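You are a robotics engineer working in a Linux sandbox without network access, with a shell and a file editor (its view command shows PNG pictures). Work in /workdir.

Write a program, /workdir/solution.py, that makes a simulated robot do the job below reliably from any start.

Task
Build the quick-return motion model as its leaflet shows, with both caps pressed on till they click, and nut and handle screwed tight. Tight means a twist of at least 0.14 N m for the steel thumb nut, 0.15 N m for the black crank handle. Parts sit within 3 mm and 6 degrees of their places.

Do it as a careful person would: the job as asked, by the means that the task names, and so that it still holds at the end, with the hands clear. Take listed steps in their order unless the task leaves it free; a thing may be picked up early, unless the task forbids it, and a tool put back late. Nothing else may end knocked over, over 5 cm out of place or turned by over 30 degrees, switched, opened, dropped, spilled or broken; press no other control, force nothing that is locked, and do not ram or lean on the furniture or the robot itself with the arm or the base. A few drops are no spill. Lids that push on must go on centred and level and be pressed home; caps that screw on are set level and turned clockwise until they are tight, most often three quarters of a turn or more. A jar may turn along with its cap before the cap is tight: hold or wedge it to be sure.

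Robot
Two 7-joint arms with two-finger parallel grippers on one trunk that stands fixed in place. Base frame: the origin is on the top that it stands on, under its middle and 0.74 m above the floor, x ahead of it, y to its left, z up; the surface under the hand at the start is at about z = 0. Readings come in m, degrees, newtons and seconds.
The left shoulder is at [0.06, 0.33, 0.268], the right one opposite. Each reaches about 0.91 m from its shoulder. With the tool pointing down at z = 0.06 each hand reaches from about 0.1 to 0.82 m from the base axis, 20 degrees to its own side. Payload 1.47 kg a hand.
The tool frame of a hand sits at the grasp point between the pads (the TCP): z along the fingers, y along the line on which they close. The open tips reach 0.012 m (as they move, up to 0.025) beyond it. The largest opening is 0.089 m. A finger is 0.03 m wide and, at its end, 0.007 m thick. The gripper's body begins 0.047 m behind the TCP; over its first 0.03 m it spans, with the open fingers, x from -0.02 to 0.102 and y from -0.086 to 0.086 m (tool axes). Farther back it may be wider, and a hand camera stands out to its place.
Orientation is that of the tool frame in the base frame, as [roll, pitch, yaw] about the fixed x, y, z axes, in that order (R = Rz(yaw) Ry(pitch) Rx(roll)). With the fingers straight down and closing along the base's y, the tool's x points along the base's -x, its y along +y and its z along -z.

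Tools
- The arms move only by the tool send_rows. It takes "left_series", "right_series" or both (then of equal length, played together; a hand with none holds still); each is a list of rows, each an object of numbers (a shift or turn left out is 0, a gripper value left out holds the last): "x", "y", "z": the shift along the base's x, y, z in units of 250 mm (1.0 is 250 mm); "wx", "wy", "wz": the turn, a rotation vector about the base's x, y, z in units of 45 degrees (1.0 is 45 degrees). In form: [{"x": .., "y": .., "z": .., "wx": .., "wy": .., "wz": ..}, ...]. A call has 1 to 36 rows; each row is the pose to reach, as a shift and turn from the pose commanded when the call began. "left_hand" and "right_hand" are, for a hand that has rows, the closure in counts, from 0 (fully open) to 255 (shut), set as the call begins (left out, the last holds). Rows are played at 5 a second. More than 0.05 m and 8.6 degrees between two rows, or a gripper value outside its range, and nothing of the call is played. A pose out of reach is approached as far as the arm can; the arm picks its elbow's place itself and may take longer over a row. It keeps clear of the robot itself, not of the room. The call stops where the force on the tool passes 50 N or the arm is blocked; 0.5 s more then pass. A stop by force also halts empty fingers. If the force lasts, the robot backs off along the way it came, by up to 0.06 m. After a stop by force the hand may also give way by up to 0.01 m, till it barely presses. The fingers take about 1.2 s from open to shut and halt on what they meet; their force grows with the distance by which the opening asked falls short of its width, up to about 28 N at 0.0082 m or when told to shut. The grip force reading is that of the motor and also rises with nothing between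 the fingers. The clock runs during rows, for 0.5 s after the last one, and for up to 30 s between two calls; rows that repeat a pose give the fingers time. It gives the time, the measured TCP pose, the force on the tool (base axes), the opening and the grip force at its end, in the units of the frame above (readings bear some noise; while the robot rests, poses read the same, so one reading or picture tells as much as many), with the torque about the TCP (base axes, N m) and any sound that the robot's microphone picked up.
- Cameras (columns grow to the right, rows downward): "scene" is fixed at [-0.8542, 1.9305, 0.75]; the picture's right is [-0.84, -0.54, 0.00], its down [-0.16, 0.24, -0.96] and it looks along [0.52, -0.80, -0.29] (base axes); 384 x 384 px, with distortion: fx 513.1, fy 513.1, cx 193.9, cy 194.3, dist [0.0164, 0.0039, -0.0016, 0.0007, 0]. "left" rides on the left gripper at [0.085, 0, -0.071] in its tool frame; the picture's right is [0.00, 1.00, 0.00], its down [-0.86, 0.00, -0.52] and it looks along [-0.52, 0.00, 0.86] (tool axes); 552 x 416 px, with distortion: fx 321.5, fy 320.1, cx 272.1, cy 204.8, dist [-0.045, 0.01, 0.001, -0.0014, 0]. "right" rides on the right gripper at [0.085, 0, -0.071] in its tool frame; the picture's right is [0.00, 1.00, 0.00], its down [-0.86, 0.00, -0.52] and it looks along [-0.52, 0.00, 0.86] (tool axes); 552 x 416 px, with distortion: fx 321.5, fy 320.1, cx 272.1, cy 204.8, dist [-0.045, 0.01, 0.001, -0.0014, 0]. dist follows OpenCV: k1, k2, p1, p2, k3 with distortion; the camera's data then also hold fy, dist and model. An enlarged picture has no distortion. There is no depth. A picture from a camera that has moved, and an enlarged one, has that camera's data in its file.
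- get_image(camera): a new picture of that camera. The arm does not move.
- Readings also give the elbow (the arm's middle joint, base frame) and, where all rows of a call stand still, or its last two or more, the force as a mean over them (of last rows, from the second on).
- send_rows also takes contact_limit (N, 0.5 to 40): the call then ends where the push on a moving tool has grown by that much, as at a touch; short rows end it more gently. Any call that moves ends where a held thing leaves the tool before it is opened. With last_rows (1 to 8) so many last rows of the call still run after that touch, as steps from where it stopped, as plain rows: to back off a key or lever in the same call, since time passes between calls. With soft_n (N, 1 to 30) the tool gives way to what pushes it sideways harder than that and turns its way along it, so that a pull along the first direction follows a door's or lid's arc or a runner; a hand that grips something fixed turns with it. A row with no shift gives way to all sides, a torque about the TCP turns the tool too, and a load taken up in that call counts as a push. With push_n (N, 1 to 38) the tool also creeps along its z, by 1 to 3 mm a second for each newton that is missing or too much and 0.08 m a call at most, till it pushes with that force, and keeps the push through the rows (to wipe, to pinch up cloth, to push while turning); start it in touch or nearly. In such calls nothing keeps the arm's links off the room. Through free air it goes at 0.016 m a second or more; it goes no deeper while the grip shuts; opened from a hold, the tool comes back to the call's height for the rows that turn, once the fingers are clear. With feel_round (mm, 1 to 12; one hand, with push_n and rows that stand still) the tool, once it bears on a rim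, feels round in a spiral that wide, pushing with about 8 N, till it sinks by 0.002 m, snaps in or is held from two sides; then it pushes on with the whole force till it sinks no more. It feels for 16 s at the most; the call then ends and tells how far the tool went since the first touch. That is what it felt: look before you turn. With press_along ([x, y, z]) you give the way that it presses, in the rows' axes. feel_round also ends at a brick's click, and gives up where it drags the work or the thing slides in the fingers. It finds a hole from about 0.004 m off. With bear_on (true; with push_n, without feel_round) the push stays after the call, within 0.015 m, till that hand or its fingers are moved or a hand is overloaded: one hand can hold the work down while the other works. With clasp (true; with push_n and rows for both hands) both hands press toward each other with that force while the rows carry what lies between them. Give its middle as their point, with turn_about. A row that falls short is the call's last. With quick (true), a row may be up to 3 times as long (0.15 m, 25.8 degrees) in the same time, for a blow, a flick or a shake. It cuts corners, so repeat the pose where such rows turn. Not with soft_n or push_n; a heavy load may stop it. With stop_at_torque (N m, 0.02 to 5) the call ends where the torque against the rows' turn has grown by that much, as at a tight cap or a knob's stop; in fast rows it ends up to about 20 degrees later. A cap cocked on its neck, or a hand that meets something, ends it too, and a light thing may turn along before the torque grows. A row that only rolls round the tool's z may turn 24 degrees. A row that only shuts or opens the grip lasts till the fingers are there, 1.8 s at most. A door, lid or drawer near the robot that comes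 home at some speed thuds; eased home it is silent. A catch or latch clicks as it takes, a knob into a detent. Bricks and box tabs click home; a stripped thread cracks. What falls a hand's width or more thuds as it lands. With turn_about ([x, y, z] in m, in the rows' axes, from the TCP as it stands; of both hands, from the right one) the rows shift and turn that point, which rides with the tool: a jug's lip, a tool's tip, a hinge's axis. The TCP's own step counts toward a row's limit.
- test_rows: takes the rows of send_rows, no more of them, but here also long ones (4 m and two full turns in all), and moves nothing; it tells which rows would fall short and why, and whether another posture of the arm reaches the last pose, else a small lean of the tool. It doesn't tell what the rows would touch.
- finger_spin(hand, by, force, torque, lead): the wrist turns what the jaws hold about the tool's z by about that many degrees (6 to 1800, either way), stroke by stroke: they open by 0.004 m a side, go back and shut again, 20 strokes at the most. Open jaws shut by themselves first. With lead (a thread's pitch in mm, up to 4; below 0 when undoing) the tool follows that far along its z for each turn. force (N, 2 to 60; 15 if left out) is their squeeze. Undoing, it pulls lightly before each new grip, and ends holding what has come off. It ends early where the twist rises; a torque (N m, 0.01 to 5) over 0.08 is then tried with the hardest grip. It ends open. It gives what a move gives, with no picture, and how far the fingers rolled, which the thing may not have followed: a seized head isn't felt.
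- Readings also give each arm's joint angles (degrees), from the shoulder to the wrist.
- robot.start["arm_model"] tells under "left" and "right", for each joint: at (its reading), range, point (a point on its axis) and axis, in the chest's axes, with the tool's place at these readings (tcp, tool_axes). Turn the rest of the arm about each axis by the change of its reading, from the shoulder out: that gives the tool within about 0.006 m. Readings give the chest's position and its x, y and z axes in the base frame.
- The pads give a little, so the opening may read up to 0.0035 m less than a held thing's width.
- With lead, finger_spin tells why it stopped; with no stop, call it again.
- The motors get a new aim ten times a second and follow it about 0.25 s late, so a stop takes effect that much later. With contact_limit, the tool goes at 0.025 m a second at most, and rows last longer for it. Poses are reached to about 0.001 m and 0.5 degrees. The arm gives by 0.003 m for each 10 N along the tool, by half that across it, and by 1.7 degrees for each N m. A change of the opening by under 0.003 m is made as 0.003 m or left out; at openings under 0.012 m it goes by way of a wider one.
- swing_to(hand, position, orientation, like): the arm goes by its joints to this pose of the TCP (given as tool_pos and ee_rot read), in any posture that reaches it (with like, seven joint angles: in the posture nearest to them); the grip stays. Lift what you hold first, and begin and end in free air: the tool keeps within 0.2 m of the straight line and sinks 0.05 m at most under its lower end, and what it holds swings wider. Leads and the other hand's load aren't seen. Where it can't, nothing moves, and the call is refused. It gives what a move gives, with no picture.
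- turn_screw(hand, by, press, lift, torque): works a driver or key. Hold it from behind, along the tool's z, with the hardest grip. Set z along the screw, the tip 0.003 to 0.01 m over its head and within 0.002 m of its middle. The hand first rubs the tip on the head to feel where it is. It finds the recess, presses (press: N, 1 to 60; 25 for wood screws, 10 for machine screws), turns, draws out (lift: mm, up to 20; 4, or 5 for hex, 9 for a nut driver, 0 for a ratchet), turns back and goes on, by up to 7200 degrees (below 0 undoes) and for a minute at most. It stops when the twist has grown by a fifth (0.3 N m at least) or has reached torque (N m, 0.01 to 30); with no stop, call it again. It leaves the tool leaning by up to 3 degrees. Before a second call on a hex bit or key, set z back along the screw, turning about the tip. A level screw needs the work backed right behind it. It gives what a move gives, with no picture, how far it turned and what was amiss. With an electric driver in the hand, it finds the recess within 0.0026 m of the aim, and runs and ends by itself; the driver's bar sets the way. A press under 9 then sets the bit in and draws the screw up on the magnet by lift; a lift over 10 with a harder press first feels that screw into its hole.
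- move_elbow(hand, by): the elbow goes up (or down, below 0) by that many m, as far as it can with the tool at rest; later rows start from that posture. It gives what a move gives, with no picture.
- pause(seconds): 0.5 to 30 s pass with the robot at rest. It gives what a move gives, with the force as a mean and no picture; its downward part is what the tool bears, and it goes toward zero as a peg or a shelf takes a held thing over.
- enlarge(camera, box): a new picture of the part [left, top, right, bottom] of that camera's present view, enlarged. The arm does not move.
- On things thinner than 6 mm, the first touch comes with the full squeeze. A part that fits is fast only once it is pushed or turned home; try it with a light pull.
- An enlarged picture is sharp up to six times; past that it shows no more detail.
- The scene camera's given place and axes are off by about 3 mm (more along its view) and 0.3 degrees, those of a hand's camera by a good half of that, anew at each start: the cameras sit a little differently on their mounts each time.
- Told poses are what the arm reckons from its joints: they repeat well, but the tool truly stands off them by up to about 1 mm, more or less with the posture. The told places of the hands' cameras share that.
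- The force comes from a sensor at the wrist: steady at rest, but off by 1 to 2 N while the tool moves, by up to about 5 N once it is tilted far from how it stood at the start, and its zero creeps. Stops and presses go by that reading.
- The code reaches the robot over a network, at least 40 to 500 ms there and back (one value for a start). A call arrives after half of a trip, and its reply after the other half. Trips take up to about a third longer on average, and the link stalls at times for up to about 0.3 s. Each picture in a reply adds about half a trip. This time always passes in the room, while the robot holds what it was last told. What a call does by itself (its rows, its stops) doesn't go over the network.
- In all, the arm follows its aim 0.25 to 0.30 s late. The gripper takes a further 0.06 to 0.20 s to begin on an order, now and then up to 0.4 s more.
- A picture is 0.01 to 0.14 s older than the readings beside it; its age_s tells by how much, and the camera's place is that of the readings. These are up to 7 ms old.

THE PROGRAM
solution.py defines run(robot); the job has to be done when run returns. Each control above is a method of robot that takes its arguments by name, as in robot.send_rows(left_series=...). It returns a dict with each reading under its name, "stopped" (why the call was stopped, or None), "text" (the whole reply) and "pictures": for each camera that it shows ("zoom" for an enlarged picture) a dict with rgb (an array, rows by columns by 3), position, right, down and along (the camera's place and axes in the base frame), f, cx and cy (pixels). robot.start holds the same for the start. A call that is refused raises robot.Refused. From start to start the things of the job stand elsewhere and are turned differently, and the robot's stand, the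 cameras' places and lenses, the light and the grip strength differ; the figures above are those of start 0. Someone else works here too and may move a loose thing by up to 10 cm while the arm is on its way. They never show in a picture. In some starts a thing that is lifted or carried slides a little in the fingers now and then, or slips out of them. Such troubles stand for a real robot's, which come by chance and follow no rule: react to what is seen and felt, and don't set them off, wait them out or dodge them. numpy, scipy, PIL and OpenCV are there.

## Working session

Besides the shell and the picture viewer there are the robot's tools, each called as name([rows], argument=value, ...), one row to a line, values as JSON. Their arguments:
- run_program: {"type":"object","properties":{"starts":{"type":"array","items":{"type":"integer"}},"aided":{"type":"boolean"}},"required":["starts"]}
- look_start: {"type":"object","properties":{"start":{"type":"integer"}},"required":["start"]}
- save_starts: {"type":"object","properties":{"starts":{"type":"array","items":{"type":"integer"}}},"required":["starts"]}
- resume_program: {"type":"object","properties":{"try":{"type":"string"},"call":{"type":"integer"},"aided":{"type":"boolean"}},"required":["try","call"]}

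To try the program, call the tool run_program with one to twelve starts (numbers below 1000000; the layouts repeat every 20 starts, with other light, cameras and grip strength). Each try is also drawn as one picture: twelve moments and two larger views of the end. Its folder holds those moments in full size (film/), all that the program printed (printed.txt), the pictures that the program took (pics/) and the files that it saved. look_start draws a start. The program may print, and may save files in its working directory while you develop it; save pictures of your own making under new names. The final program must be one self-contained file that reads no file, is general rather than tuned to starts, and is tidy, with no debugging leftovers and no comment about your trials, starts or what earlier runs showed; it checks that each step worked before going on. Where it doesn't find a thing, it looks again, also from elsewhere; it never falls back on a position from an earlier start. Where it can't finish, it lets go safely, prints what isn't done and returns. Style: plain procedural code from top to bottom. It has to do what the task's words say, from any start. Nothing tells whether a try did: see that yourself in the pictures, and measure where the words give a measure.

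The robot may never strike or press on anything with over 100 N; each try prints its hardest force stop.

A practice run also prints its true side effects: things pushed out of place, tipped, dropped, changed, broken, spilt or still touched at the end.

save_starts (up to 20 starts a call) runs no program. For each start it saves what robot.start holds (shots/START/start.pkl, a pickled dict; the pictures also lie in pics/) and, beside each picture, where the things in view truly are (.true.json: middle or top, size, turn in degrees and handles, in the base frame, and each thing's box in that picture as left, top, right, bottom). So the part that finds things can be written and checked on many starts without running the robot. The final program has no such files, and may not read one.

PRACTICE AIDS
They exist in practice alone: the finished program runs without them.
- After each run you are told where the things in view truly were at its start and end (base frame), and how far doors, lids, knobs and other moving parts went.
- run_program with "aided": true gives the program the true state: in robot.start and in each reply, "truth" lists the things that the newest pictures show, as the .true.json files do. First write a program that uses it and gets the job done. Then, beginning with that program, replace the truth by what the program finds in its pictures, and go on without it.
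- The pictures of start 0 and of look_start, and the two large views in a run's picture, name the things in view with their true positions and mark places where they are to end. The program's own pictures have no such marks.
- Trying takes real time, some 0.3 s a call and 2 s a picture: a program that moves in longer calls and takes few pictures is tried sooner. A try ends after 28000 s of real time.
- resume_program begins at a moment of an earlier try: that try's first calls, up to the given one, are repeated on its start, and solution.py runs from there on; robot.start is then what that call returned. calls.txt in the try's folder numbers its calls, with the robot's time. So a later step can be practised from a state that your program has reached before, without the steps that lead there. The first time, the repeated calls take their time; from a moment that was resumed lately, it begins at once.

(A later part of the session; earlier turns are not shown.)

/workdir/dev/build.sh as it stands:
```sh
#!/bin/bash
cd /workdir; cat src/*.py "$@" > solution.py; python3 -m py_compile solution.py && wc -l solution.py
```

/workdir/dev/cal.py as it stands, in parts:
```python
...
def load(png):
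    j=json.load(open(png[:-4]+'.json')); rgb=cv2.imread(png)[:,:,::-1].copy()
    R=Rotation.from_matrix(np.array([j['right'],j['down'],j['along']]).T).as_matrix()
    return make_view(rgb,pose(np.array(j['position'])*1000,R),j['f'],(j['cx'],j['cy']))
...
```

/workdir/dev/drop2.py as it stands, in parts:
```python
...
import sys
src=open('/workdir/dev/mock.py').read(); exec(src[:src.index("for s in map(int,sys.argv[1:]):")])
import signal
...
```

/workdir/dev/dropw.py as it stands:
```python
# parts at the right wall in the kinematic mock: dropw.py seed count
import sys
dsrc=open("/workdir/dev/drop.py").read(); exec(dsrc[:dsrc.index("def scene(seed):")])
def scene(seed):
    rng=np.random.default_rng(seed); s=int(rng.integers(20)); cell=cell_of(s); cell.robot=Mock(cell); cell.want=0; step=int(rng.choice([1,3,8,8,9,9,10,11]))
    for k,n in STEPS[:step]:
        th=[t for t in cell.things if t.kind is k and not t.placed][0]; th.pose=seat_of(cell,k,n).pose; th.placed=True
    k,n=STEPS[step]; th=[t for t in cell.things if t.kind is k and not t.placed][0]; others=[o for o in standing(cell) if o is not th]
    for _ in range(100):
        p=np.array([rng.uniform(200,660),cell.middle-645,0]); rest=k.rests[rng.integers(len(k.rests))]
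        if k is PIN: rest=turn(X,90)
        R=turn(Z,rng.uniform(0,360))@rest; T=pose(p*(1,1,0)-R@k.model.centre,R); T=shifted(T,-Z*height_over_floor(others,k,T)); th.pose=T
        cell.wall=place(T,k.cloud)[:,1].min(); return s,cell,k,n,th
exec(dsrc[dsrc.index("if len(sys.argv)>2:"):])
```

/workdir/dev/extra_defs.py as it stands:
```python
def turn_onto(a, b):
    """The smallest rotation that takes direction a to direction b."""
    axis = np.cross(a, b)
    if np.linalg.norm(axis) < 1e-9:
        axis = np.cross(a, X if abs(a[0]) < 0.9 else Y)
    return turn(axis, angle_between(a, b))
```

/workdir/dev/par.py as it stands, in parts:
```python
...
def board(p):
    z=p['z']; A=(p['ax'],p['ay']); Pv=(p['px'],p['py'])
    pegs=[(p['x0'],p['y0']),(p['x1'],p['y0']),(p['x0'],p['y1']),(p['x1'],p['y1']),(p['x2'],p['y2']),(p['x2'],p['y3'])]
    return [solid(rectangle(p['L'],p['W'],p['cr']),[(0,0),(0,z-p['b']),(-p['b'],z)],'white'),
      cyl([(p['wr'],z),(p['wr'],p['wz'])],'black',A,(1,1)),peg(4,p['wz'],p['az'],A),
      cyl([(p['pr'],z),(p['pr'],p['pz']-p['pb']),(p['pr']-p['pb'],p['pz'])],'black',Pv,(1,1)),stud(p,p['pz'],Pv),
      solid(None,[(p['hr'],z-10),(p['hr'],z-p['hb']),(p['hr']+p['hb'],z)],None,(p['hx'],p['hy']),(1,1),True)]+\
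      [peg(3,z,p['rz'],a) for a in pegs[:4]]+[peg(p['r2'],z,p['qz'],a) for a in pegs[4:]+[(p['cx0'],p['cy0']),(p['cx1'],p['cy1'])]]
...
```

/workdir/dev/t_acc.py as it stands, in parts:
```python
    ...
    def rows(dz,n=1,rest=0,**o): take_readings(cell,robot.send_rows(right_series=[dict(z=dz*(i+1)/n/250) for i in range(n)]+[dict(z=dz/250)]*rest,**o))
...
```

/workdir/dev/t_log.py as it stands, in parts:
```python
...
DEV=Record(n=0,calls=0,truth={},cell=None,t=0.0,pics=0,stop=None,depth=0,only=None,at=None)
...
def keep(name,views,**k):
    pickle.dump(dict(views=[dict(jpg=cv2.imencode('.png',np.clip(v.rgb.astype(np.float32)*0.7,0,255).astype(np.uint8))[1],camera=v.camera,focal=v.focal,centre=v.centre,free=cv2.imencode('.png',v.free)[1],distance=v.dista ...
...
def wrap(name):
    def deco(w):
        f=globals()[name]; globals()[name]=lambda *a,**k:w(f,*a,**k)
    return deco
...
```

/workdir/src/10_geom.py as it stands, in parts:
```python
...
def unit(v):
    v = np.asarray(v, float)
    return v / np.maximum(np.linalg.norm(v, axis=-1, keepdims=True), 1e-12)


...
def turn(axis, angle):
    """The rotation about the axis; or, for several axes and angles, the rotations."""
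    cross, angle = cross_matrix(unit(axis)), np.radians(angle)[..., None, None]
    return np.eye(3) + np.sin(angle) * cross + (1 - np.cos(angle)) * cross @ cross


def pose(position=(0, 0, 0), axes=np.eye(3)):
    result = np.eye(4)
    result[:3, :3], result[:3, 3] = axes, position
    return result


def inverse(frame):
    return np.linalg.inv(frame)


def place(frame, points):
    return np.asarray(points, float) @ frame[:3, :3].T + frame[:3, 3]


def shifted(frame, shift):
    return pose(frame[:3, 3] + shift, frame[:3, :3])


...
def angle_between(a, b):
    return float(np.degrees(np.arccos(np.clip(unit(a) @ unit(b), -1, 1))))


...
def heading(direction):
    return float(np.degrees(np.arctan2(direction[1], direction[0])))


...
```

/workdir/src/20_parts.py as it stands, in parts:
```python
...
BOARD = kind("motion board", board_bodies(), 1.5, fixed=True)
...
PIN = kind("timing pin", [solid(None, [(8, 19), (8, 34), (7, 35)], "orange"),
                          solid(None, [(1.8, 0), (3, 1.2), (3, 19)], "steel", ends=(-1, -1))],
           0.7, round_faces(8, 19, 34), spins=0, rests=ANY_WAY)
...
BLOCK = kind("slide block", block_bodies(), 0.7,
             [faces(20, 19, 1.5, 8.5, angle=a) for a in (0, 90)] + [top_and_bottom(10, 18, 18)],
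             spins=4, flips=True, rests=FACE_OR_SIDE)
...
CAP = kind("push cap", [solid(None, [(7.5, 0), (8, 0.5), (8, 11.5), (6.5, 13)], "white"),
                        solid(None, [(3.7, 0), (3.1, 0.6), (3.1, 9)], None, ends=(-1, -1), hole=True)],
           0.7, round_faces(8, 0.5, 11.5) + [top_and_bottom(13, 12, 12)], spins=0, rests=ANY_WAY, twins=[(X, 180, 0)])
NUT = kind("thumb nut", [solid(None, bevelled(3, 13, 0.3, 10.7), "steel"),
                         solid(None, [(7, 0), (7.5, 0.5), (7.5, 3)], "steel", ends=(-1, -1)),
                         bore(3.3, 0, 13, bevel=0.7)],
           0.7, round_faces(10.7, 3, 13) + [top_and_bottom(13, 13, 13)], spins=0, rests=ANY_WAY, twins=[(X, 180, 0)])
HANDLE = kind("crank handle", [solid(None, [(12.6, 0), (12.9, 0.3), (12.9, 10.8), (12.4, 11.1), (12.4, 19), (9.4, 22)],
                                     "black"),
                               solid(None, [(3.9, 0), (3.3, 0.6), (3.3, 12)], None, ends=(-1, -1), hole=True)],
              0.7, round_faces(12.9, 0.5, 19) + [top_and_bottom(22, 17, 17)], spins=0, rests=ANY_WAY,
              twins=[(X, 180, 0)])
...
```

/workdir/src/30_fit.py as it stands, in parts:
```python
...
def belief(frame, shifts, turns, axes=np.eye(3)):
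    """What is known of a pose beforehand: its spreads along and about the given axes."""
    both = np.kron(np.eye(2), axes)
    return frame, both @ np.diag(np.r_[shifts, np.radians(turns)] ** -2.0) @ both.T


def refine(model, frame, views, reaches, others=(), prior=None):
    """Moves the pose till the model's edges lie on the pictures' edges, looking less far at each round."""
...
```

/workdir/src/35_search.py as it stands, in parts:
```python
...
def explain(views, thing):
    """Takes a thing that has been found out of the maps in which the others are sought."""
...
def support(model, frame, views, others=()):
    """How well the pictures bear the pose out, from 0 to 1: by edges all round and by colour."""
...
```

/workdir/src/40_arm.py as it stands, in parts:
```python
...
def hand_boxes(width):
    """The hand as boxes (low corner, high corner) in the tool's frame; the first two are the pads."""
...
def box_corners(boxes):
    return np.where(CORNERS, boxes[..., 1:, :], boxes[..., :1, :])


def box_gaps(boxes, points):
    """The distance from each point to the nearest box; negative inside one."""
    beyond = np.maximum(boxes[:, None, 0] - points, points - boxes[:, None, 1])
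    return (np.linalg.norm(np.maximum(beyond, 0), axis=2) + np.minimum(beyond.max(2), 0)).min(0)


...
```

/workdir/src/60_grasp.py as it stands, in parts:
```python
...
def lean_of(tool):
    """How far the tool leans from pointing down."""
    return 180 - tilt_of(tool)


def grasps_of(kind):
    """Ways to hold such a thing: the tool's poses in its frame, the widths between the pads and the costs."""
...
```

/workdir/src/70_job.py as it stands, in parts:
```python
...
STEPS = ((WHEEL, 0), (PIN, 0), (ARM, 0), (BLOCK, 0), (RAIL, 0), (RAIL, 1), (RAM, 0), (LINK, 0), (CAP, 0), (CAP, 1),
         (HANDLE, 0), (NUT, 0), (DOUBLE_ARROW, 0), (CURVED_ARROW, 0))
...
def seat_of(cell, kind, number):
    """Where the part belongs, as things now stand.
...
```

```bash
cd /workdir; cat >> dev/mocklib.py <<'E'
def turn_onto(a,b):
    n=np.cross(a,b)
    return np.eye(3) if np.linalg.norm(n)<1e-9 else turn(unit(n),angle_between(a,b))
E
grep -n "exec" dev/mock.py | head -3; grep -n "^def turn_onto" dev/*.py; python3 - <<'E'
s=open('/workdir/dev/mock.py').read()
if 'def turn_onto' not in s:
    s=s.replace("OUT=[]\n","OUT=[]\ndef turn_onto(a,b):\n    n=np.cross(a,b)\n    return np.eye(3) if np.linalg.norm(n)<1e-9 else turn(unit(n),angle_between(a,b))\n",1); open('/workdir/dev/mock.py','w').write(s)
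E
(OMP_NUM_THREADS=1 timeout 500 python3 dev/dropw.py 0 14 > /tmp/w0.txt 2>&1 &) ; OMP_NUM_THREADS=1 timeout 500 python3 dev/dropw.py 100 14 > /tmp/w1.txt 2>&1; sleep 20; cat /tmp/w0.txt /tmp/w1.txt
```

```text
2:__name__='x'; exec(open('/workdir/dev/p1.py').read())
dev/extra_defs.py:1:def turn_onto(a, b):
dev/mocklib.py:77:def turn_onto(a,b):
0 ok L17 push cap t0 [ 324. -782.    6.] 30s shove True [-24.  42.   0.] r2.8p15 lay 0 r0.6
1 FAIL False L9 push cap t0 [ 637. -835.    6.] 69s [Tr noroute] shove False [0. 0. 0.]
2 ok L16 push cap t90 [ 337. -733.    8.] 31s shove True [-24.  42.   0.] r2.2p105 lay 95 r5.2p90 25 r0.6
3 ok L16 timing pin t90 [ 309. -733.    8.] 15s shove True [ 0. 48.  0.] r5.6p45 cut11L
4 ok L14 thumb nut t180 [ 435. -685.    7.] 18s shove True [ 0. 48.  0.] r6.0p180 lay 115 r5.0p75 25 r0.3
5 ok L13 crank handle t90 [ 572. -688.   13.] 12s shove True [ 0. 48.  0.] r5.7+11p75 lay 20 cut2 l0.4
6 ok L8 push cap t180 [ 358. -680.    6.] 48s shove True [-12.  46.   0.] r5.9p180 cut2L lay 115 cut2 l4.0p90 25 l0.6
7 ok L18 push cap t90 [ 613. -712.    8.] 27s shove True [24. 42.  0.] shove True [ 0. 48.  0.] r1.7p90 lay 90 l4.2p90 25 l0.8
8 ok L14 push cap t0 [ 654. -685.    6.] 23s shove True [-24.  42.   0.] r3.1p15 lay 0 r0.6
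9 ok L8 crank handle t0 [ 332. -680.   11.] 16s shove True [ 0. 48.  0.] r2.8p15 lay 5 l0.4
10 ok L15 thumb nut t180 [ 296. -745.    7.] 12s shove True [ 0. 48.  0.] r6.1p180 lay 115 r4.7p75 25 r0.2
11 FAIL False L2 slide block t90 [ 430. -659.   10.] 24s shove False [0. 0. 0.]
100 ok L15 crank handle t0 [ 474. -745.   11.] 16s shove True [ 0. 48.  0.] r2.4p15 lay 0 r0.4
101 ok L6 thumb nut t0 [ 365. -839.    6.] 10s shove True [ 0. 48.  0.] r2.7p15 cut2L lay 0 l0.3
102 ok L8 slide block t0 [ 470. -680.    5.] 6s shove True [ 0. 48.  0.] r4.4p15
103 ok L11 push cap t180 [ 303. -729.    6.] 38s shove True [-34.  34.   0.] r6.3p165 cut2L lay 100 r4.0p90 25 r0.7
104 ok L14 crank handle t0 [ 518. -685.   11.] 20s shove True [ 0. 48.  0.] r2.1p15 lay 0 r0.4
105 ok L5 push cap t180 [ 656. -688.    6.] 50s shove True [12. 46.  0.] r6.9p165 cut2L lay 100 cut2 r4.0p90 25 r0.6
106 ok L10 thumb nut t0 [ 219. -755.    6.] 12s cut2 shove True [ 0. 48.  0.] r2.4p15 lay 0 r0.2
107 ok L2 push cap t180 [ 420. -659.    6.] 50s shove True [-12.  46.   0.] r6.1p165 lay 100 r4.3p90 25 r0.6
108 ok L0 crank handle t0 [ 491. -594.   11.] 27s shove True [ 0. 48.  0.] r1.9p15 lay 0 r0.5
109 ok L11 push cap t90 [ 587. -729.    8.] 14s shove True [12. 46.  0.] r7.4+7p90 cut2L lay 25 r0.7
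110 ok L11 thumb nut t0 [ 436. -729.    6.] 11s shove True [ 0. 48.  0.] r2.9p15 lay 0 l0.2
111 FAIL False L9 slide block t90 [ 278. -835.   10.] 25s cut2 shove False [0. 0. 0.]
112 ok L3 timing pin t90 [ 588. -583.    8.] 17s shove True [34. 34.  0.] r2.2p105 lay 90 r0.0p90 r0.8p90 cut2L lay 90 l5.7p45
113 ok L5 timing pin t90 [ 269. -688.    8.] 11s shove True [ 0. 48.  0.] r1.6p90 [ELBOW lift/fetch [-131.   18.   70.  149.  -36.   30. -160.]] [ELBOW lift/fetch [-146.   15.   86.  149.  -28.   33.
```

save_starts(starts=[216])

```text
shots/216: start.pkl, pics/000_scene.true.json, pics/000_right.true.json, pics/000_left.true.json
```

```bash
cd /workdir; cat /tmp/w0.txt /tmp/w1.txt | tail -n +13 | grep "^1[23] \|FAIL"; cat > dev/t_pre.py <<'E'
# resume on a partly built model: fresh survey, first steps taken as done
PRE_START,PRE_DONE=216,8
@wrap('new_cell')
def _(f,robot):
    st=robot.start; robot.start=dict(pickle.load(open('/workdir/shots/%d/start.pkl'%PRE_START,'rb')),**{k:v for k,v in st.items() if k!='pictures'})
    DEV.cell=f(robot); return DEV.cell
@wrap('find_leaflet')
def _(f,views,*a):
    cell=DEV.cell
    for k,n in STEPS[:PRE_DONE]:
        th=[t for t in cell.things if t.kind is k and not t.placed][0]; th.pose=seat_of(cell,k,n).pose; th.placed=True; explain(views,th)
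    return f(views,*a)
DEV.stop=CAP
E
dev/build.sh dev/t_log.py dev/t_pre.py
```

```text
12 ok L12 push cap t0 [ 636. -488.    6.] 26s shove True [24. 42.  0.] r3.0p15 lay 0 r0.8
111 FAIL False L9 slide block t90 [ 278. -835.   10.] 25s cut2 shove False [0. 0. 0.]
2931 solution.py
```

resume_program(try="075_start216", call=496)

```text
start 216: the program ran to its end; ended at 935 s after 72 calls; force stops 0; side effects: none; picture: runs/077_start216/film.png
truly, at the start (base frame, m): motion board middle [0.285, -0.088, 0.028], turned -85.0 degrees; blue crank wheel middle [0.264, 0.163, 0.027], turned -90.0 degrees; orange timing pin middle [0.189, 0.112, 0.018], turned 175.0 degrees; yellow slotted arm middle [0.434, 0.255, 0.02], turned 27.0 degrees; brass slide block middle [0.499, 0.165, 0.013], turned -62.0 degrees; guide rail middle [0.284, -0.305, 0.015], turned -90.0 degrees; guide rail middle [0.504, -0.461, 0.015], turned -51.0 degrees; green ram middle [0.368, -0.422, 0.03], turned 141.0 degrees; black link middle [0.271, -0.483, 0.021], turned 0.0 degrees; curved red arrow middle [0.507, -0.366, 0.014], turned 29.0 degrees; double red arrow middle [0.355, -0.541, 0.013], turned 177.0 degrees; white push cap middle [0.479, 0.112, 0.015], turned -47.0 degrees; white push cap middle [0.404, 0.197, 0.015], turned 94.0 degrees; steel thumb nut middle [0.245, 0.259, 0.015], turned 36.0 degrees; black crank handle middle [0.441, 0.366, 0.015], turned 137.0 degrees; parts board middle [0.356, -0.405, 0.009], turned -90.0 degrees
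truly, at the end (base frame, m): motion board middle [0.288, -0.087, 0.028], turned -86.0 degrees; blue crank wheel middle [0.318, -0.054, 0.038], turned -85.0 degrees; orange timing pin middle [0.285, -0.058, 0.026], turned 146.0 degrees; yellow slotted arm middle [0.34, -0.054, 0.049], turned -73.0 degrees; brass slide block middle [0.34, -0.052, 0.042], turned -73.0 degrees; guide rail middle [0.26, -0.193, 0.023], turned -86.0 degrees; guide rail middle [0.257, -0.154, 0.023], turned -86.0 degrees; green ram middle [0.297, -0.171, 0.038], turned 94.0 degrees; black link middle [0.333, -0.161, 0.046], turned 15.0 degrees; curved red arrow middle [0.507, -0.366, 0.014], turned 29.0 degrees; double red arrow middle [0.355, -0.541, 0.013], turned 177.0 degrees; white push cap middle [0.479, 0.112, 0.015], turned -47.0 degrees; white push cap middle [0.541, -0.73, 0.007], turned 73.0 degrees; black crank handle middle [0.441, 0.366, 0.015], turned 137.0 degrees; parts board middle [0.356, -0.405, 0.009], turned -90.0 degrees; parts board middle [0.356, 0.225, 0.014], turned -90.0 degrees
CRASH
```

```bash
cd /workdir; tail -30 runs/077_start216/log.txt | cut -c1-200; ls runs | tail -4
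```

```text
  29  870   TRAVEL FAILED left [343.4 109.7 315.8] -> [ 286.9 -235.4  315.8] lean 31 yaw 25
  72  931 Traceback (most recent call last):
  File "solution.py", line 2884, in _
    try: f(robot)
         ~^^^^^^^
  File "solution.py", line 2744, in run
    if take_stock(cell):
       ~~~~~~~~~~^^^^^^
  File "solution.py", line 2805, in <lambda>
    f=globals()[name]; globals()[name]=lambda *a,**k:w(f,*a,**k)
                                                     ~^^^^^^^^^^
  File "solution.py", line 2815, in _
    t=time.process_time(); r=f(cell); say('stock',r,'cpu %.0f'%(time.process_time()-t),'board',cell.board.pose[:3,3],'%.1f'%heading(cell.board.pose[:3,0]),'leaf',cell.leaflet[:2,3],[h.mount[:3,3]-LENS
                                                                                               ~~~~~~~~~~~~~~~^^^^^^
TypeError: 'NoneType' object is not subscriptable

  72  931 END real 126 cpu 53 rss 534
075_start215
075_start216
075_start217
077_start216
```

```bash
cd /workdir; cat >> dev/t_pre.py <<'E'
@wrap('find_board')
def _(f,cell,views):
    if cell.board.pose is not None: return f(cell,views)
    keep('board',views)
    T=pose((288,-87,0),turn(Z,-86+BOARD_TURN)); best=None
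    T=refine(BOARD.model,T,views,(4,2,1,0.5),prior=belief(T,(2,2,0.3),(0.1,0.1,1)))
    say('board',T[:3,3],heading(T[:3,0]),vars(support(BOARD.model,T,views))); cell.board.pose=T; return True
BOARD_TURN=0
E
grep -h "stock" runs/0[56]*_start{16,36,56,76,116,136}/log.txt 2>/dev/null | head -4 | cut -c1-120; grep -n "^BOARD = " -A8 src/20_parts.py; grep -n "^def candidates" -A42 src/35_search.py; grep -n "^def support" -A32 src/30_fit.py
```

```text
  64   52 stock True cpu 101 board [285.  -88.5  -0.1] -85.1 leaf [532.  -88.5] [array([1.9, 1.8, 1.4]), array([-0.4,  0
98:BOARD = kind("motion board", board_bodies(), 1.5, fixed=True)
99-TRAY = kind("parts board", [solid(rectangle(260, 320), [(0, 0), (0, TRAY_TOP - 0.8), (-0.8, TRAY_TOP)], "sky")], 3.0,
100-            spins=2, fixed=True)
101-REST = kind("wooden rest", [solid(rectangle(28, 8), [(0, 0), (0, 10)], "wood")], 1.0, spins=2, fixed=True)
102-HOLDER = kind("pin holder", [solid(None, [(8, 0), (8, 19)], "wood"), bore(3.5, 0, 19)], 1.0, spins=0, fixed=True)
103-TRAY_FITTINGS = ([(HOLDER, (92, -1.7)), (REST, (-87.3, 73.3)), (REST, (-87.3, -76.7))],
104-                 [(REST, (78, -62)), (REST, (78, -108))])
105-LEAFLET_WIDTH, LEAFLET_LEAN = 420.0, 27.0
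106-WHEEL = kind("crank wheel", wheel_bodies(), 1.5, [faces(24, 22, 8, 18, (CRANK / 2, 0))], rests=EITHER_FACE)
292:def candidates(things, kind, views, region, count):
293-    """Poses of such a thing that the pictures suggest, fitted and scored, best first."""
294-    rough, kept = [], []
295-    for view, floor in itertools.product(views, (0,) if kind.fixed else (TRAY_TOP, BOARD_TOP, 30, 45)):
296-        rough += rough_poses(kind, view, floor,
297-                             lambda points: region(points) & (over_model(things, points) == (floor > TRAY_TOP)))
298-    rough.sort(key=lambda row: -row[0])
299-    for row in rough:
300-        if row[0] > 0.6 * rough[0][0] and len(kept) < count and \
301-                not any(same_pose(kind, row[1], other[1], max(10, kind.model.radius / 3), 40) for other in kept):
302-            kept.append(row)
303-    found = []
304-    for _, frame, view in kept:
305-        near = [other for other in views if sample(other.free, project(other, place(frame, kind.cloud[::50]))[0]).any()]
306-        found.append(fitted(things, kind, frame, view, near, 0.3))
307-        if not kind.fixed:
308-            better, frame = best_tilt(kind, frame, view)
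309-            if better > 0.8 * rough[0][0]:
310-                found.append(fitted(things, kind, frame, view, near, 20))
311-    return sorted(found, key=lambda thing: -thing.fit.score)
312-
313-
314-def fits_apart(kind, frame, views):
315-    """How well each view alone bears the pose out, allowing for small errors in the cameras' places."""
316-    prior = belief(frame, (1.5, 1.5, 0.5), (1, 1, 2))
317-    return [support(kind.model, refine(kind.model, frame, [view], (1.5, 0.7, 0.4), prior=prior), [view])
318-            for view in views]
319-
320-
321-def best_twin(kind, frame, views):
322-    """Of the pose and those that have nearly the same outline, the one that the views bear out best."""
323-    def merit(guess):
324-        return sum(fit.edges * fit.evidence for fit in fits_apart(kind, guess, views))
325-
326-    twins = [refine(kind.model, frame @ twin, views, (3, 1.5, 0.8, 0.5),
327-                    prior=belief(frame @ twin, (4, 4, 1), (2, 2, 3)))
328-             for twin in kind.twins]
329-    return max([frame] + twins, key=merit) if twins else frame
330-
331-
332-def fittings_of(tray, views):
333-    """The wooden rests and the pin holder of a parts board, in the arrangement that the pictures show."""
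334-    def woodenness(fittings):
```

resume_program(try="075_start216", call=496)

```text
start 216: the program ran to its end; ended at 1201 s after 193 calls; force stops 0; side effects: none; picture: runs/078_start216/film.png
truly, at the start (base frame, m): motion board middle [0.285, -0.088, 0.028], turned -85.0 degrees; blue crank wheel middle [0.264, 0.163, 0.027], turned -90.0 degrees; orange timing pin middle [0.189, 0.112, 0.018], turned 175.0 degrees; yellow slotted arm middle [0.434, 0.255, 0.02], turned 27.0 degrees; brass slide block middle [0.499, 0.165, 0.013], turned -62.0 degrees; guide rail middle [0.284, -0.305, 0.015], turned -90.0 degrees; guide rail middle [0.504, -0.461, 0.015], turned -51.0 degrees; green ram middle [0.368, -0.422, 0.03], turned 141.0 degrees; black link middle [0.271, -0.483, 0.021], turned 0.0 degrees; curved red arrow middle [0.507, -0.366, 0.014], turned 29.0 degrees; double red arrow middle [0.355, -0.541, 0.013], turned 177.0 degrees; white push cap middle [0.479, 0.112, 0.015], turned -47.0 degrees; white push cap middle [0.404, 0.197, 0.015], turned 94.0 degrees; steel thumb nut middle [0.245, 0.259, 0.015], turned 36.0 degrees; black crank handle middle [0.441, 0.366, 0.015], turned 137.0 degrees; parts board middle [0.356, -0.405, 0.009], turned -90.0 degrees
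truly, at the end (base frame, m): motion board middle [0.288, -0.087, 0.028], turned -86.0 degrees; blue crank wheel middle [0.318, -0.055, 0.038], turned -84.0 degrees; orange timing pin middle [0.285, -0.058, 0.026], turned 148.0 degrees; yellow slotted arm middle [0.34, -0.053, 0.048], turned -73.0 degrees; brass slide block middle [0.34, -0.052, 0.042], turned -73.0 degrees; guide rail middle [0.26, -0.193, 0.023], turned -86.0 degrees; guide rail middle [0.257, -0.154, 0.023], turned -86.0 degrees; green ram middle [0.298, -0.17, 0.038], turned 94.0 degrees; black link middle [0.334, -0.161, 0.048], turned 15.0 degrees; curved red arrow middle [0.507, -0.366, 0.014], turned 29.0 degrees; double red arrow middle [0.355, -0.541, 0.013], turned 177.0 degrees; white push cap middle [0.37, -0.151, 0.056], turned -59.0 degrees; steel thumb nut middle [0.245, 0.259, 0.015], turned 36.0 degrees; black crank handle middle [0.441, 0.366, 0.015], turned 137.0 degrees; parts board middle [0.356, -0.405, 0.009], turned -90.0 degrees; parts board middle [0.356, 0.225, 0.014], turned -90.0 degrees
Not fitted: push cap, crank handle, thumb nut, double arrow, curved arrow
```

```bash
cd /workdir; grep -v "adjust\|   \. " runs/078_start216/log.txt | cut -c1-170 | head -70
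```

```text
  68  952  inspect push cap False [148.1 492.8  18.3] s0.03 tilt 69 cpu 3.1
  73  963  inspect push cap False [ 535.7 -290.1    9. ] s0.06 tilt 76 cpu 3.1
  77  974  inspect push cap False [110.6 496.5   9.3] s0.01 tilt 70 cpu 2.7
  82  985  inspect push cap False [ 399.2 -155.1   26.9] s0.02 tilt 90 cpu 4.7
  93 1004  inspect push cap False [ 390.2 -108.8   24.1] s0.06 tilt 90 cpu 4.8
  97 1014  inspect push cap False [ 390.8 -102.1   52.9] s0.09 tilt 90 cpu 6.0
 101 1025  inspect push cap False [205.  -14.5  46.9] s0.05 tilt 90 cpu 5.1
 105 1036  inspect push cap False [194.1 -12.   23.9] s0.08 tilt 90 cpu 5.3
 119 1053    CUT 2 left [-105.   -46.8   -4.1  172.1   15.6   67.5 -132. ] [ 56.7 -30.9   0.  138.9 -30.6  57.7  70.1] [ 66.3 510.2 122.9] [343.5  54.3 315.8]
 136 1082  inspect push cap True [ 541.6 -728.9    7.3] s0.79 tilt 180 cpu 1.3
 136 1082 stock True cpu 93 board [288.4 -85.7   0.6] -85.8 leaf [533.  -89.7] [array([ 0.6, -1.6, -0.5]), array([ 1. , -2.1, -0.8])]
 136 1082 STEP push cap 0
 140 1088  inspect push cap True [478.4 112.3  14. ] s0.61 tilt 0 cpu 1.4
 140 1088  plan right cost 1.25 open +18 pitch 0 lean 0 yaw 45 at [0.  0.  2.5] cpu 1.6
 149 1111   advance left -0.1 F [ 0.4  1.3 -0.8] off [-0.18, -0.36]
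 150 1113  grip True w 16.1/16.0
 153 1118   load e0.63 d [0.12, 0.03, -0.28] [ 0.1  0.4 -0. ] tilt 0 cpu 0.2
 156 1124   seat True board e0.55 d[-0.3 -0.7 -0.1] cpu 0.1
 160 1134   advance left 0.5 F [-0.5 -0.6  1.3] off [0.68, 0.22]
 166 1148   steady True left height -1.6 [-0.2  0.9 32.4]
 170 1152   seat True board e0.00 d[-0.  0.  0.] d arm e0.72 d[ 0.2 -0.5 -0.3] link e0.63 d[ 0.7 -0.1 -0.2] cpu 0.2
 172 1155   load e0.72 d [0.06, 0.03, -0.15] [-0.  -0.2  0. ] tilt 0 cpu 0.2
 174 1161   advance left 2.1 F [0.2 0.7 3.4] off [0.42, -0.05]
 174 1161   slide_on True short 0 height 0.1 goal z 79.6 tilt 0
 179 1172   advance left 1.9 F [-0.1  0.9  0.5] off [0.09, 0.01]
 183 1182   press_on True height -3.7
 193 1201 END real 564 cpu 99 rss 489
```

```bash
cd /workdir; ls runs/078_start216/c0*.pkl; sed -n '1p;134,138p;630,634p' runs/078_start216/calls.txt; wc -l runs/078_start216/calls.txt; cat > dev/conf.py <<'E'
DEV.resume='/workdir/runs/078_start216/c0136.pkl'; DEV.only=[CAP]; DEV.stop=HANDLE
E
dev/build.sh dev/t_log.py
```

```text
runs/078_start216/c0136.pkl
1 3.3 s swing_to
134 223.5 s enlarge
135 224.1 s enlarge
136 224.7 s enlarge
137 225.4 s enlarge
138 230.9 s swing_to
630 1072.7 s enlarge
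631 1081.6 s swing_to
632 1082.0 s enlarge
633 1085.3 s swing_to
634 1085.7 s enlarge
689 runs/078_start216/calls.txt
2918 solution.py
```

resume_program(try="078_start216", call=632)

```text
start 216: the program ran to its end; ended at 3200 s after 627 calls; force stops 2, the hardest at 50 N; side effects: none; picture: runs/079_start216/film.png
truly, at the start (base frame, m): motion board middle [0.285, -0.088, 0.028], turned -85.0 degrees; blue crank wheel middle [0.264, 0.163, 0.027], turned -90.0 degrees; orange timing pin middle [0.189, 0.112, 0.018], turned 175.0 degrees; yellow slotted arm middle [0.434, 0.255, 0.02], turned 27.0 degrees; brass slide block middle [0.499, 0.165, 0.013], turned -62.0 degrees; guide rail middle [0.284, -0.305, 0.015], turned -90.0 degrees; guide rail middle [0.504, -0.461, 0.015], turned -51.0 degrees; green ram middle [0.368, -0.422, 0.03], turned 141.0 degrees; black link middle [0.271, -0.483, 0.021], turned 0.0 degrees; curved red arrow middle [0.507, -0.366, 0.014], turned 29.0 degrees; double red arrow middle [0.355, -0.541, 0.013], turned 177.0 degrees; white push cap middle [0.479, 0.112, 0.015], turned -47.0 degrees; white push cap middle [0.404, 0.197, 0.015], turned 94.0 degrees; steel thumb nut middle [0.245, 0.259, 0.015], turned 36.0 degrees; black crank handle middle [0.441, 0.366, 0.015], turned 137.0 degrees; parts board middle [0.356, -0.405, 0.009], turned -90.0 degrees
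truly, at the end (base frame, m): motion board middle [0.288, -0.087, 0.028], turned -86.0 degrees; blue crank wheel middle [0.318, -0.055, 0.038], turned -84.0 degrees; orange timing pin middle [0.285, -0.058, 0.026], turned 148.0 degrees; yellow slotted arm middle [0.34, -0.053, 0.048], turned -73.0 degrees; brass slide block middle [0.34, -0.052, 0.042], turned -73.0 degrees; guide rail middle [0.26, -0.193, 0.023], turned -86.0 degrees; guide rail middle [0.257, -0.154, 0.023], turned -86.0 degrees; green ram middle [0.299, -0.17, 0.038], turned 94.0 degrees; black link middle [0.335, -0.161, 0.048], turned 15.0 degrees; curved red arrow middle [0.507, -0.366, 0.014], turned 29.0 degrees; double red arrow middle [0.355, -0.541, 0.013], turned 177.0 degrees; white push cap middle [0.371, -0.151, 0.056], turned -59.0 degrees; white push cap middle [0.558, -0.732, 0.007], turned -83.0 degrees; steel thumb nut middle [0.245, 0.259, 0.015], turned 36.0 degrees; black crank handle middle [0.441, 0.366, 0.015], turned 137.0 degrees; parts board middle [0.356, -0.405, 0.009], turned -90.0 degrees
Not fitted: push cap, crank handle, thumb nut, double arrow, curved arrow
```

```bash
cd /workdir; cp bak/solution_final_c.py solution.py; awk '$1>=193' runs/079_start216/log.txt | cut -c1-230 | head -60; grep -n -i "50 N\|passed\|blocked\|hardest" runs/079_start216/log.txt | cut -c1-330 | head
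```

```text
 194 1202  inspect push cap True [ 541.3 -728.5    7.4] s0.65 tilt 180 cpu 1.8
 194 1202  plan None cpu 18.8
 199 1239   advance left 0.3 F [ 1.6  0.  -0.9] off [0.12, -0.17]
 200 1242    . send_rows {'push_n': 4} |  {} at [ 546.9 -707.1   31.7] F [0.8, 1.4, 4.0] M [-0.16, 0.25, -0.18] w 0.0 rot [134.8, -0.2, 0.1] 
 201 1250    . send_rows {'push_n': 4} |  {} at [ 522.6 -667.    21.1] F [3.0, -2.7, 3.8] M [-0.17, 0.19, -0.17] w 0.0 rot [134.8, -0.3, 0.0] 
 204 1255  SHOVE True
 214 1277  inspect push cap True [ 535.6 -725.1    8.2] s0.51 tilt 86 cpu 4.9
 214 1277  plan None cpu 3.9
 219 1297   advance left -0.3 F [ 1.6  0.3 -1. ] off [0.25, 0.25]
 220 1300    . send_rows {'push_n': 4} |  {} at [ 537.8 -705.2   35.6] F [2.5, 2.5, 3.7] M [-0.13, 0.16, -0.13] w 0.0 rot [134.8, -0.4, 0.2] 
 221 1308    . send_rows {'push_n': 4} |  {} at [ 535.7 -660.7   21.1] F [0.7, -2.4, 4.1] M [-0.15, 0.21, -0.13] w 0.0 rot [134.5, -0.1, -0.1] 
 224 1313  SHOVE True
 233 1330  inspect push cap True [ 539.4 -719.     6.9] s0.71 tilt 0 cpu 3.1
 233 1330  plan None cpu 17.5
 237 1364   advance left -0.4 F [ 1.7  0.1 -1. ] off [0.4, 0.23]
 238 1367    . send_rows {'push_n': 4} |  {} at [ 540.3 -700.9   33.4] F [1.0, 1.8, 3.8] M [-0.18, 0.23, -0.17] w 0.0 rot [134.6, -0.1, 0.2] 
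 239 1375    . send_rows {'push_n': 4} |  {} at [ 539.3 -655.1   21.1] F [2.0, -2.6, 3.6] M [-0.19, 0.21, -0.17] w 0.0 rot [134.7, -0.2, 0.0] 
 242 1381  SHOVE True
 250 1394  inspect push cap True [ 540.2 -720.1    6. ] s0.60 tilt 0 cpu 3.0
 250 1394  plan None cpu 13.7
 254 1423   advance left -0.2 F [ 1.7  0.1 -1. ] off [-0.45, 0.11]
 255 1426    . send_rows {'push_n': 4} |  {} at [ 540.1 -702.    33.5] F [1.7, 0.1, 3.1] M [-0.17, 0.2, -0.16] w 0.0 rot [134.7, -0.2, 0.1] 
 256 1434    . send_rows {'push_n': 4} |  {} at [ 539.6 -656.3   21.1] F [1.7, -2.7, 3.8] M [-0.18, 0.21, -0.15] w 0.0 rot [134.8, -0.2, -0.2] 
 259 1439  SHOVE True
 263 1445  inspect push cap False [ 540.2 -674.6    6. ] s0.00 tilt 0 cpu 3.0
 276 1469  inspect push cap True [ 541.5 -727.7    6.8] s0.72 tilt 0 cpu 1.8
 276 1469  plan None cpu 16.5
 276 1469  UNCOVER False
 281 1502   advance left 0.1 F [ 1.8  0.3 -0.9] off [-0.04, -0.08]
 282 1505    . send_rows {'push_n': 4} |  {} at [ 534.6 -708.    33.2] F [0.5, 0.3, 3.6] M [-0.2, 0.2, -0.16] w 0.0 rot [134.8, -0.2, -0.1] 
 283 1513    . send_rows {'push_n': 4} |  {} at [ 546.3 -663.6   21.1] F [0.4, -2.1, 4.0] M [-0.16, 0.21, -0.13] w 0.0 rot [134.7, -0.1, -0.2] 
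 286 1519  SHOVE True
 295 1537  inspect push cap True [ 542.  -730.5    7.2] s0.67 tilt 0 cpu 4.4
 295 1537  plan None cpu 18.2
 295 1537  UNCOVER False
 300 1574   advance left -0.1 F [ 1.8  0.6 -0.7] off [0.07, -0.33]
 301 1577    . send_rows {'push_n': 4} |  {} at [ 538.1 -708.3   30.4] F [0.5, 3.1, 4.7] M [-0.12, 0.24, -0.2] w 0.0 rot [135.0, -0.1, 0.0] 
 302 1585    . send_rows {'push_n': 4} |  {} at [ 560.5 -670.3   21.2] F [0.1, -2.0, 4.2] M [-0.15, 0.28, -0.2] w 0.0 rot [134.8, 0.0, -0.3] 
 305 1591  SHOVE True
 314 1607  inspect push cap True [ 543.1 -731.     7.3] s0.71 tilt 0 cpu 2.6
 314 1607  plan None cpu 16.9
 314 1607  UNCOVER False
 319 1642   advance left 0.3 F [ 2.1  0.5 -0.7] off [0.04, -0.01]
 320 1645    . send_rows {'push_n': 4} |  {} at [ 538.8 -709.4   31.5] F [0.0, 2.2, 4.8] M [-0.13, 0.28, -0.25] w 0.0 rot [134.8, -0.1, -0.1] 
 321 1653    . send_rows {'push_n': 4} |  {} at [ 561.9 -670.3   21.2] F [0.6, -2.1, 4.1] M [-0.19, 0.27, -0.2] w 0.0 rot [134.7, -0.1, -0.2] 
 324 1658  SHOVE True
 333 1675  inspect push cap True [ 543.3 -730.1   10.1] s0.41 tilt 0 cpu 4.6
 333 1675  plan None cpu 26.5
 333 1675  UNCOVER False
 338 1718   advance left 0.1 F [ 2.5  0.6 -0.6] off [-0.36, 0.28]
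 339 1721    . send_rows {'push_n': 4} |  {} at [ 539.1 -707.9   30.2] F [1.8, 1.9, 3.8] M [-0.17, 0.28, -0.25] w 0.0 rot [134.9, -0.2, 0.1] 
 340 1729    . send_rows {'push_n': 4} |  {} at [ 562.1 -668.5   21.1] F [0.9, -1.7, 4.7] M [-0.17, 0.34, -0.28] w 0.0 rot [134.8, -0.1, -0.1] 
 343 1734  SHOVE True
 352 1750  inspect push cap True [ 544.4 -731.8    6.6] s0.71 tilt 0 cpu 3.0
 352 1750  plan None cpu 14.1
 352 1750  UNCOVER False
 357 1782   advance left -0.1 F [ 2.5  0.3 -1. ] off [0.32, -0.33]
 358 1784    . send_rows {'push_n': 4} |  {} at [ 540.5 -709.9   32. ] F [2.2, 1.3, 3.1] M [-0.17, 0.29, -0.26] w 0.0 rot [134.9, -0.2, 0.1] 
 359 1792    . send_rows {'push_n': 4} |  {} at [ 563.  -670.7   21. ] F [0.4, -1.9, 4.4] M [-0.23, 0.33, -0.26] w 0.0 rot [134.7, 0.0, -0.1] 
 362 1798  SHOVE True
136: 473 2189    . send_rows {'push_n': 4} | row 8 (right hand): the force on the tool passed its limit at 50 N (the readings are from after the stop) {'stops so far': '1, the hardest at 50 N'} at [ 547.4 -702.6   24.6] F [3.1, 0.6, -1.7] M [-0.22, 0.37, -0.32] w 0.0 rot [134.9, 0.2, 0.0] 
138: 480 2205    . swing_to {'hand': 'right'} |  {'stops so far': '1, the hardest at 50 N'} at [ 531.4 -668.3  185.8] F [2.5, 0.8, -1.0] M [-0.17, 0.4, -0.1] w 88.3 rot [180.0, 11.1, 111.3] 
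142: 482 2228    . swing_to {'hand': 'right'} |  {'stops so far': '1, the hardest at 50 N'} at [ 546.6 -676.8  155.5] F [2.8, 0.1, -1.9] M [-0.21, 0.35, -0.28] w 88.3 rot [134.8, 0.0, 0.0] 
147: 494 2260    . swing_to {'hand': 'right'} |  {'stops so far': '1, the hardest at 50 N'} at [ 369.8 -150.2  260.2] F [2.2, 0.8, -0.8] M [-0.12, 0.37, -0.02] w 88.8 rot [-180.0, -0.3, -0.1] 
148: 497 2270    . swing_to {'hand': 'right'} |  {'stops so far': '1, the hardest at 50 N'} at [ 562.4 -669.9  199.2] F [2.1, 1.1, -1.0] M [-0.2, 0.36, -0.06] w 88.8 rot [179.9, 11.1, 80.9] 
149: 499 2272    . swing_to {'hand': 'right'} |  {'stops so far': '1, the hardest at 50 N'} at [ 531.2 -672.8  199.1] F [2.6, 1.0, -1.2] M [-0.18, 0.41, -0.09] w 88.8 rot [180.0, 10.9, 111.1] 
150: 501 2277    . swing_to {'hand': 'right'} |  {'stops so far': '1, the hardest at 50 N'} at [ 561.3 -672.5  185.5] F [2.1, 0.7, -0.8] M [-0.13, 0.36, -0.06] w 88.8 rot [-179.9, 10.9, 80.6] 
151: 503 2279    . swing_to {'hand': 'right'} |  {'stops so far': '1, the hardest at 50 N'} at [ 530.4 -675.7  185.7] F [2.4, 0.9, -1.3] M [-0.18, 0.39, -0.1] w 88.8 rot [-180.0, 11.2, 110.7] 
155: 505 2303    . swing_to {'hand': 'right'} |  {'stops so far': '1, the hardest at 50 N'} at [ 546.7 -677.5  155.3] F [3.1, -0.2, -1.4] M [-0.14, 0.38, -0.31] w 88.8 rot [135.2, 0.0, -0.1] 
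160: 517 2335    . swing_to {'hand': 'right'} |  {'stops so far': '1, the hardest at 50 N'} at [ 369.8 -150.   261. ] F [2.6, 1.2, -0.8] M [-0.19, 0.44, -0.03] w 88.8 rot [179.8, -0.2, -0.1] 
```

```bash
cd /workdir; cp bak/src16/60_grasp.py bak/src16/65_handle.py src/; diff -r bak/src16 src | grep -c '^[<>]'; cat > dev/w1.py <<'E'
exec(open('/workdir/dev/lib.py').read())
# least protrusion of the hand beyond a part's far edge (toward -y), over grasps that clear the table
for k in (CAP,NUT,HANDLE,PIN,BLOCK):
    for name,R in (('up',np.eye(3)),('down',turn(X,180)),('side0',turn(Y,90)),('side45',turn(Z,45)@turn(Y,90)),('side90',turn(Z,90)@turn(Y,90)),('side270',turn(Z,270)@turn(Y,90))):
        if k is PIN and name in ('up','down'): continue
        T=pose(-R@k.model.centre,R); T=shifted(T,-Z*place(T,k.cloud)[:,2].min()); far=place(T,k.cloud)[:,1].min()
        fr,w,c=grasps_of(k); tools=T@fr; rows=[]
        for i in np.flatnonzero((tools[:,2,2]<-0.35)&(np.abs(tools[:,2,1])<0.72)):
            pts=place(tools[i],box_corners(hand_boxes(round(w[i]+7))).reshape(-1,3))
            if pts[:,2].min()<1.2: continue
            low=pts[:,2]<40; hi=far-pts[~low,1].min(); ball=far-(place(tools[i],(0,0,-110))[1]-52)
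            if max(hi,ball)>-7: continue
            if box_gaps(hand_boxes(round(w[i]+2)),place(inverse(fr[i]),k.cloud)).min()<=0.2: continue
            rows.append((far-pts[low,1].min(),lean_of(tools[i]),c[i]))
        rows.sort(); print(k.name,name,len(rows),[tuple(round(float(v),1) for v in r) for r in rows[:1]+rows[len(rows)//10:][:1]])
E
python3 dev/w1.py
```

```text
21
push cap up 0 []
push cap down 1 [(10.0, 30.0, 1.8), (10.0, 30.0, 1.8)]
push cap side0 5 [(4.7, 60.0, 2.1), (4.7, 60.0, 2.1)]
push cap side45 0 []
push cap side90 2 [(6.6, 60.0, 2.1), (6.6, 60.0, 2.1)]
push cap side270 3 [(5.6, 60.0, 2.1), (5.6, 60.0, 2.1)]
thumb nut up 0 []
thumb nut down 0 []
thumb nut side0 3 [(2.2, 30.0, 1.7), (2.2, 30.0, 1.7)]
thumb nut side45 0 []
thumb nut side90 2 [(5.6, 30.0, 1.7), (5.6, 30.0, 1.7)]
thumb nut side270 2 [(8.6, 30.0, 1.7), (8.6, 30.0, 1.7)]
crank handle up 6 [(-0.2, 30.0, 1.6), (-0.2, 30.0, 1.6)]
crank handle down 15 [(-0.2, 30.0, 1.6), (0.6, 30.0, 1.4)]
crank handle side0 7 [(-0.8, 30.0, 1.8), (-0.8, 30.0, 1.8)]
crank handle side45 0 []
crank handle side90 5 [(3.7, 30.0, 1.5), (3.7, 30.0, 1.5)]
crank handle side270 5 [(1.2, 30.0, 1.5), (1.2, 30.0, 1.5)]
timing pin side0 0 []
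timing pin side45 0 []
timing pin side90 10 [(-15.2, 60.0, 2.3), (-13.9, 60.0, 2.0)]
timing pin side270 5 [(2.8, 60.0, 2.3), (2.8, 60.0, 2.3)]
slide block up 0 []
slide block down 0 []
slide block side0 20 [(-2.1, 30.0, 2.1), (1.5, 60.0, 2.3)]
slide block side45 0 []
slide block side90 12 [(2.8, 30.0, 2.1), (4.2, 60.0, 2.1)]
slide block side270 12 [(2.8, 30.0, 2.1), (4.2, 60.0, 2.1)]
```

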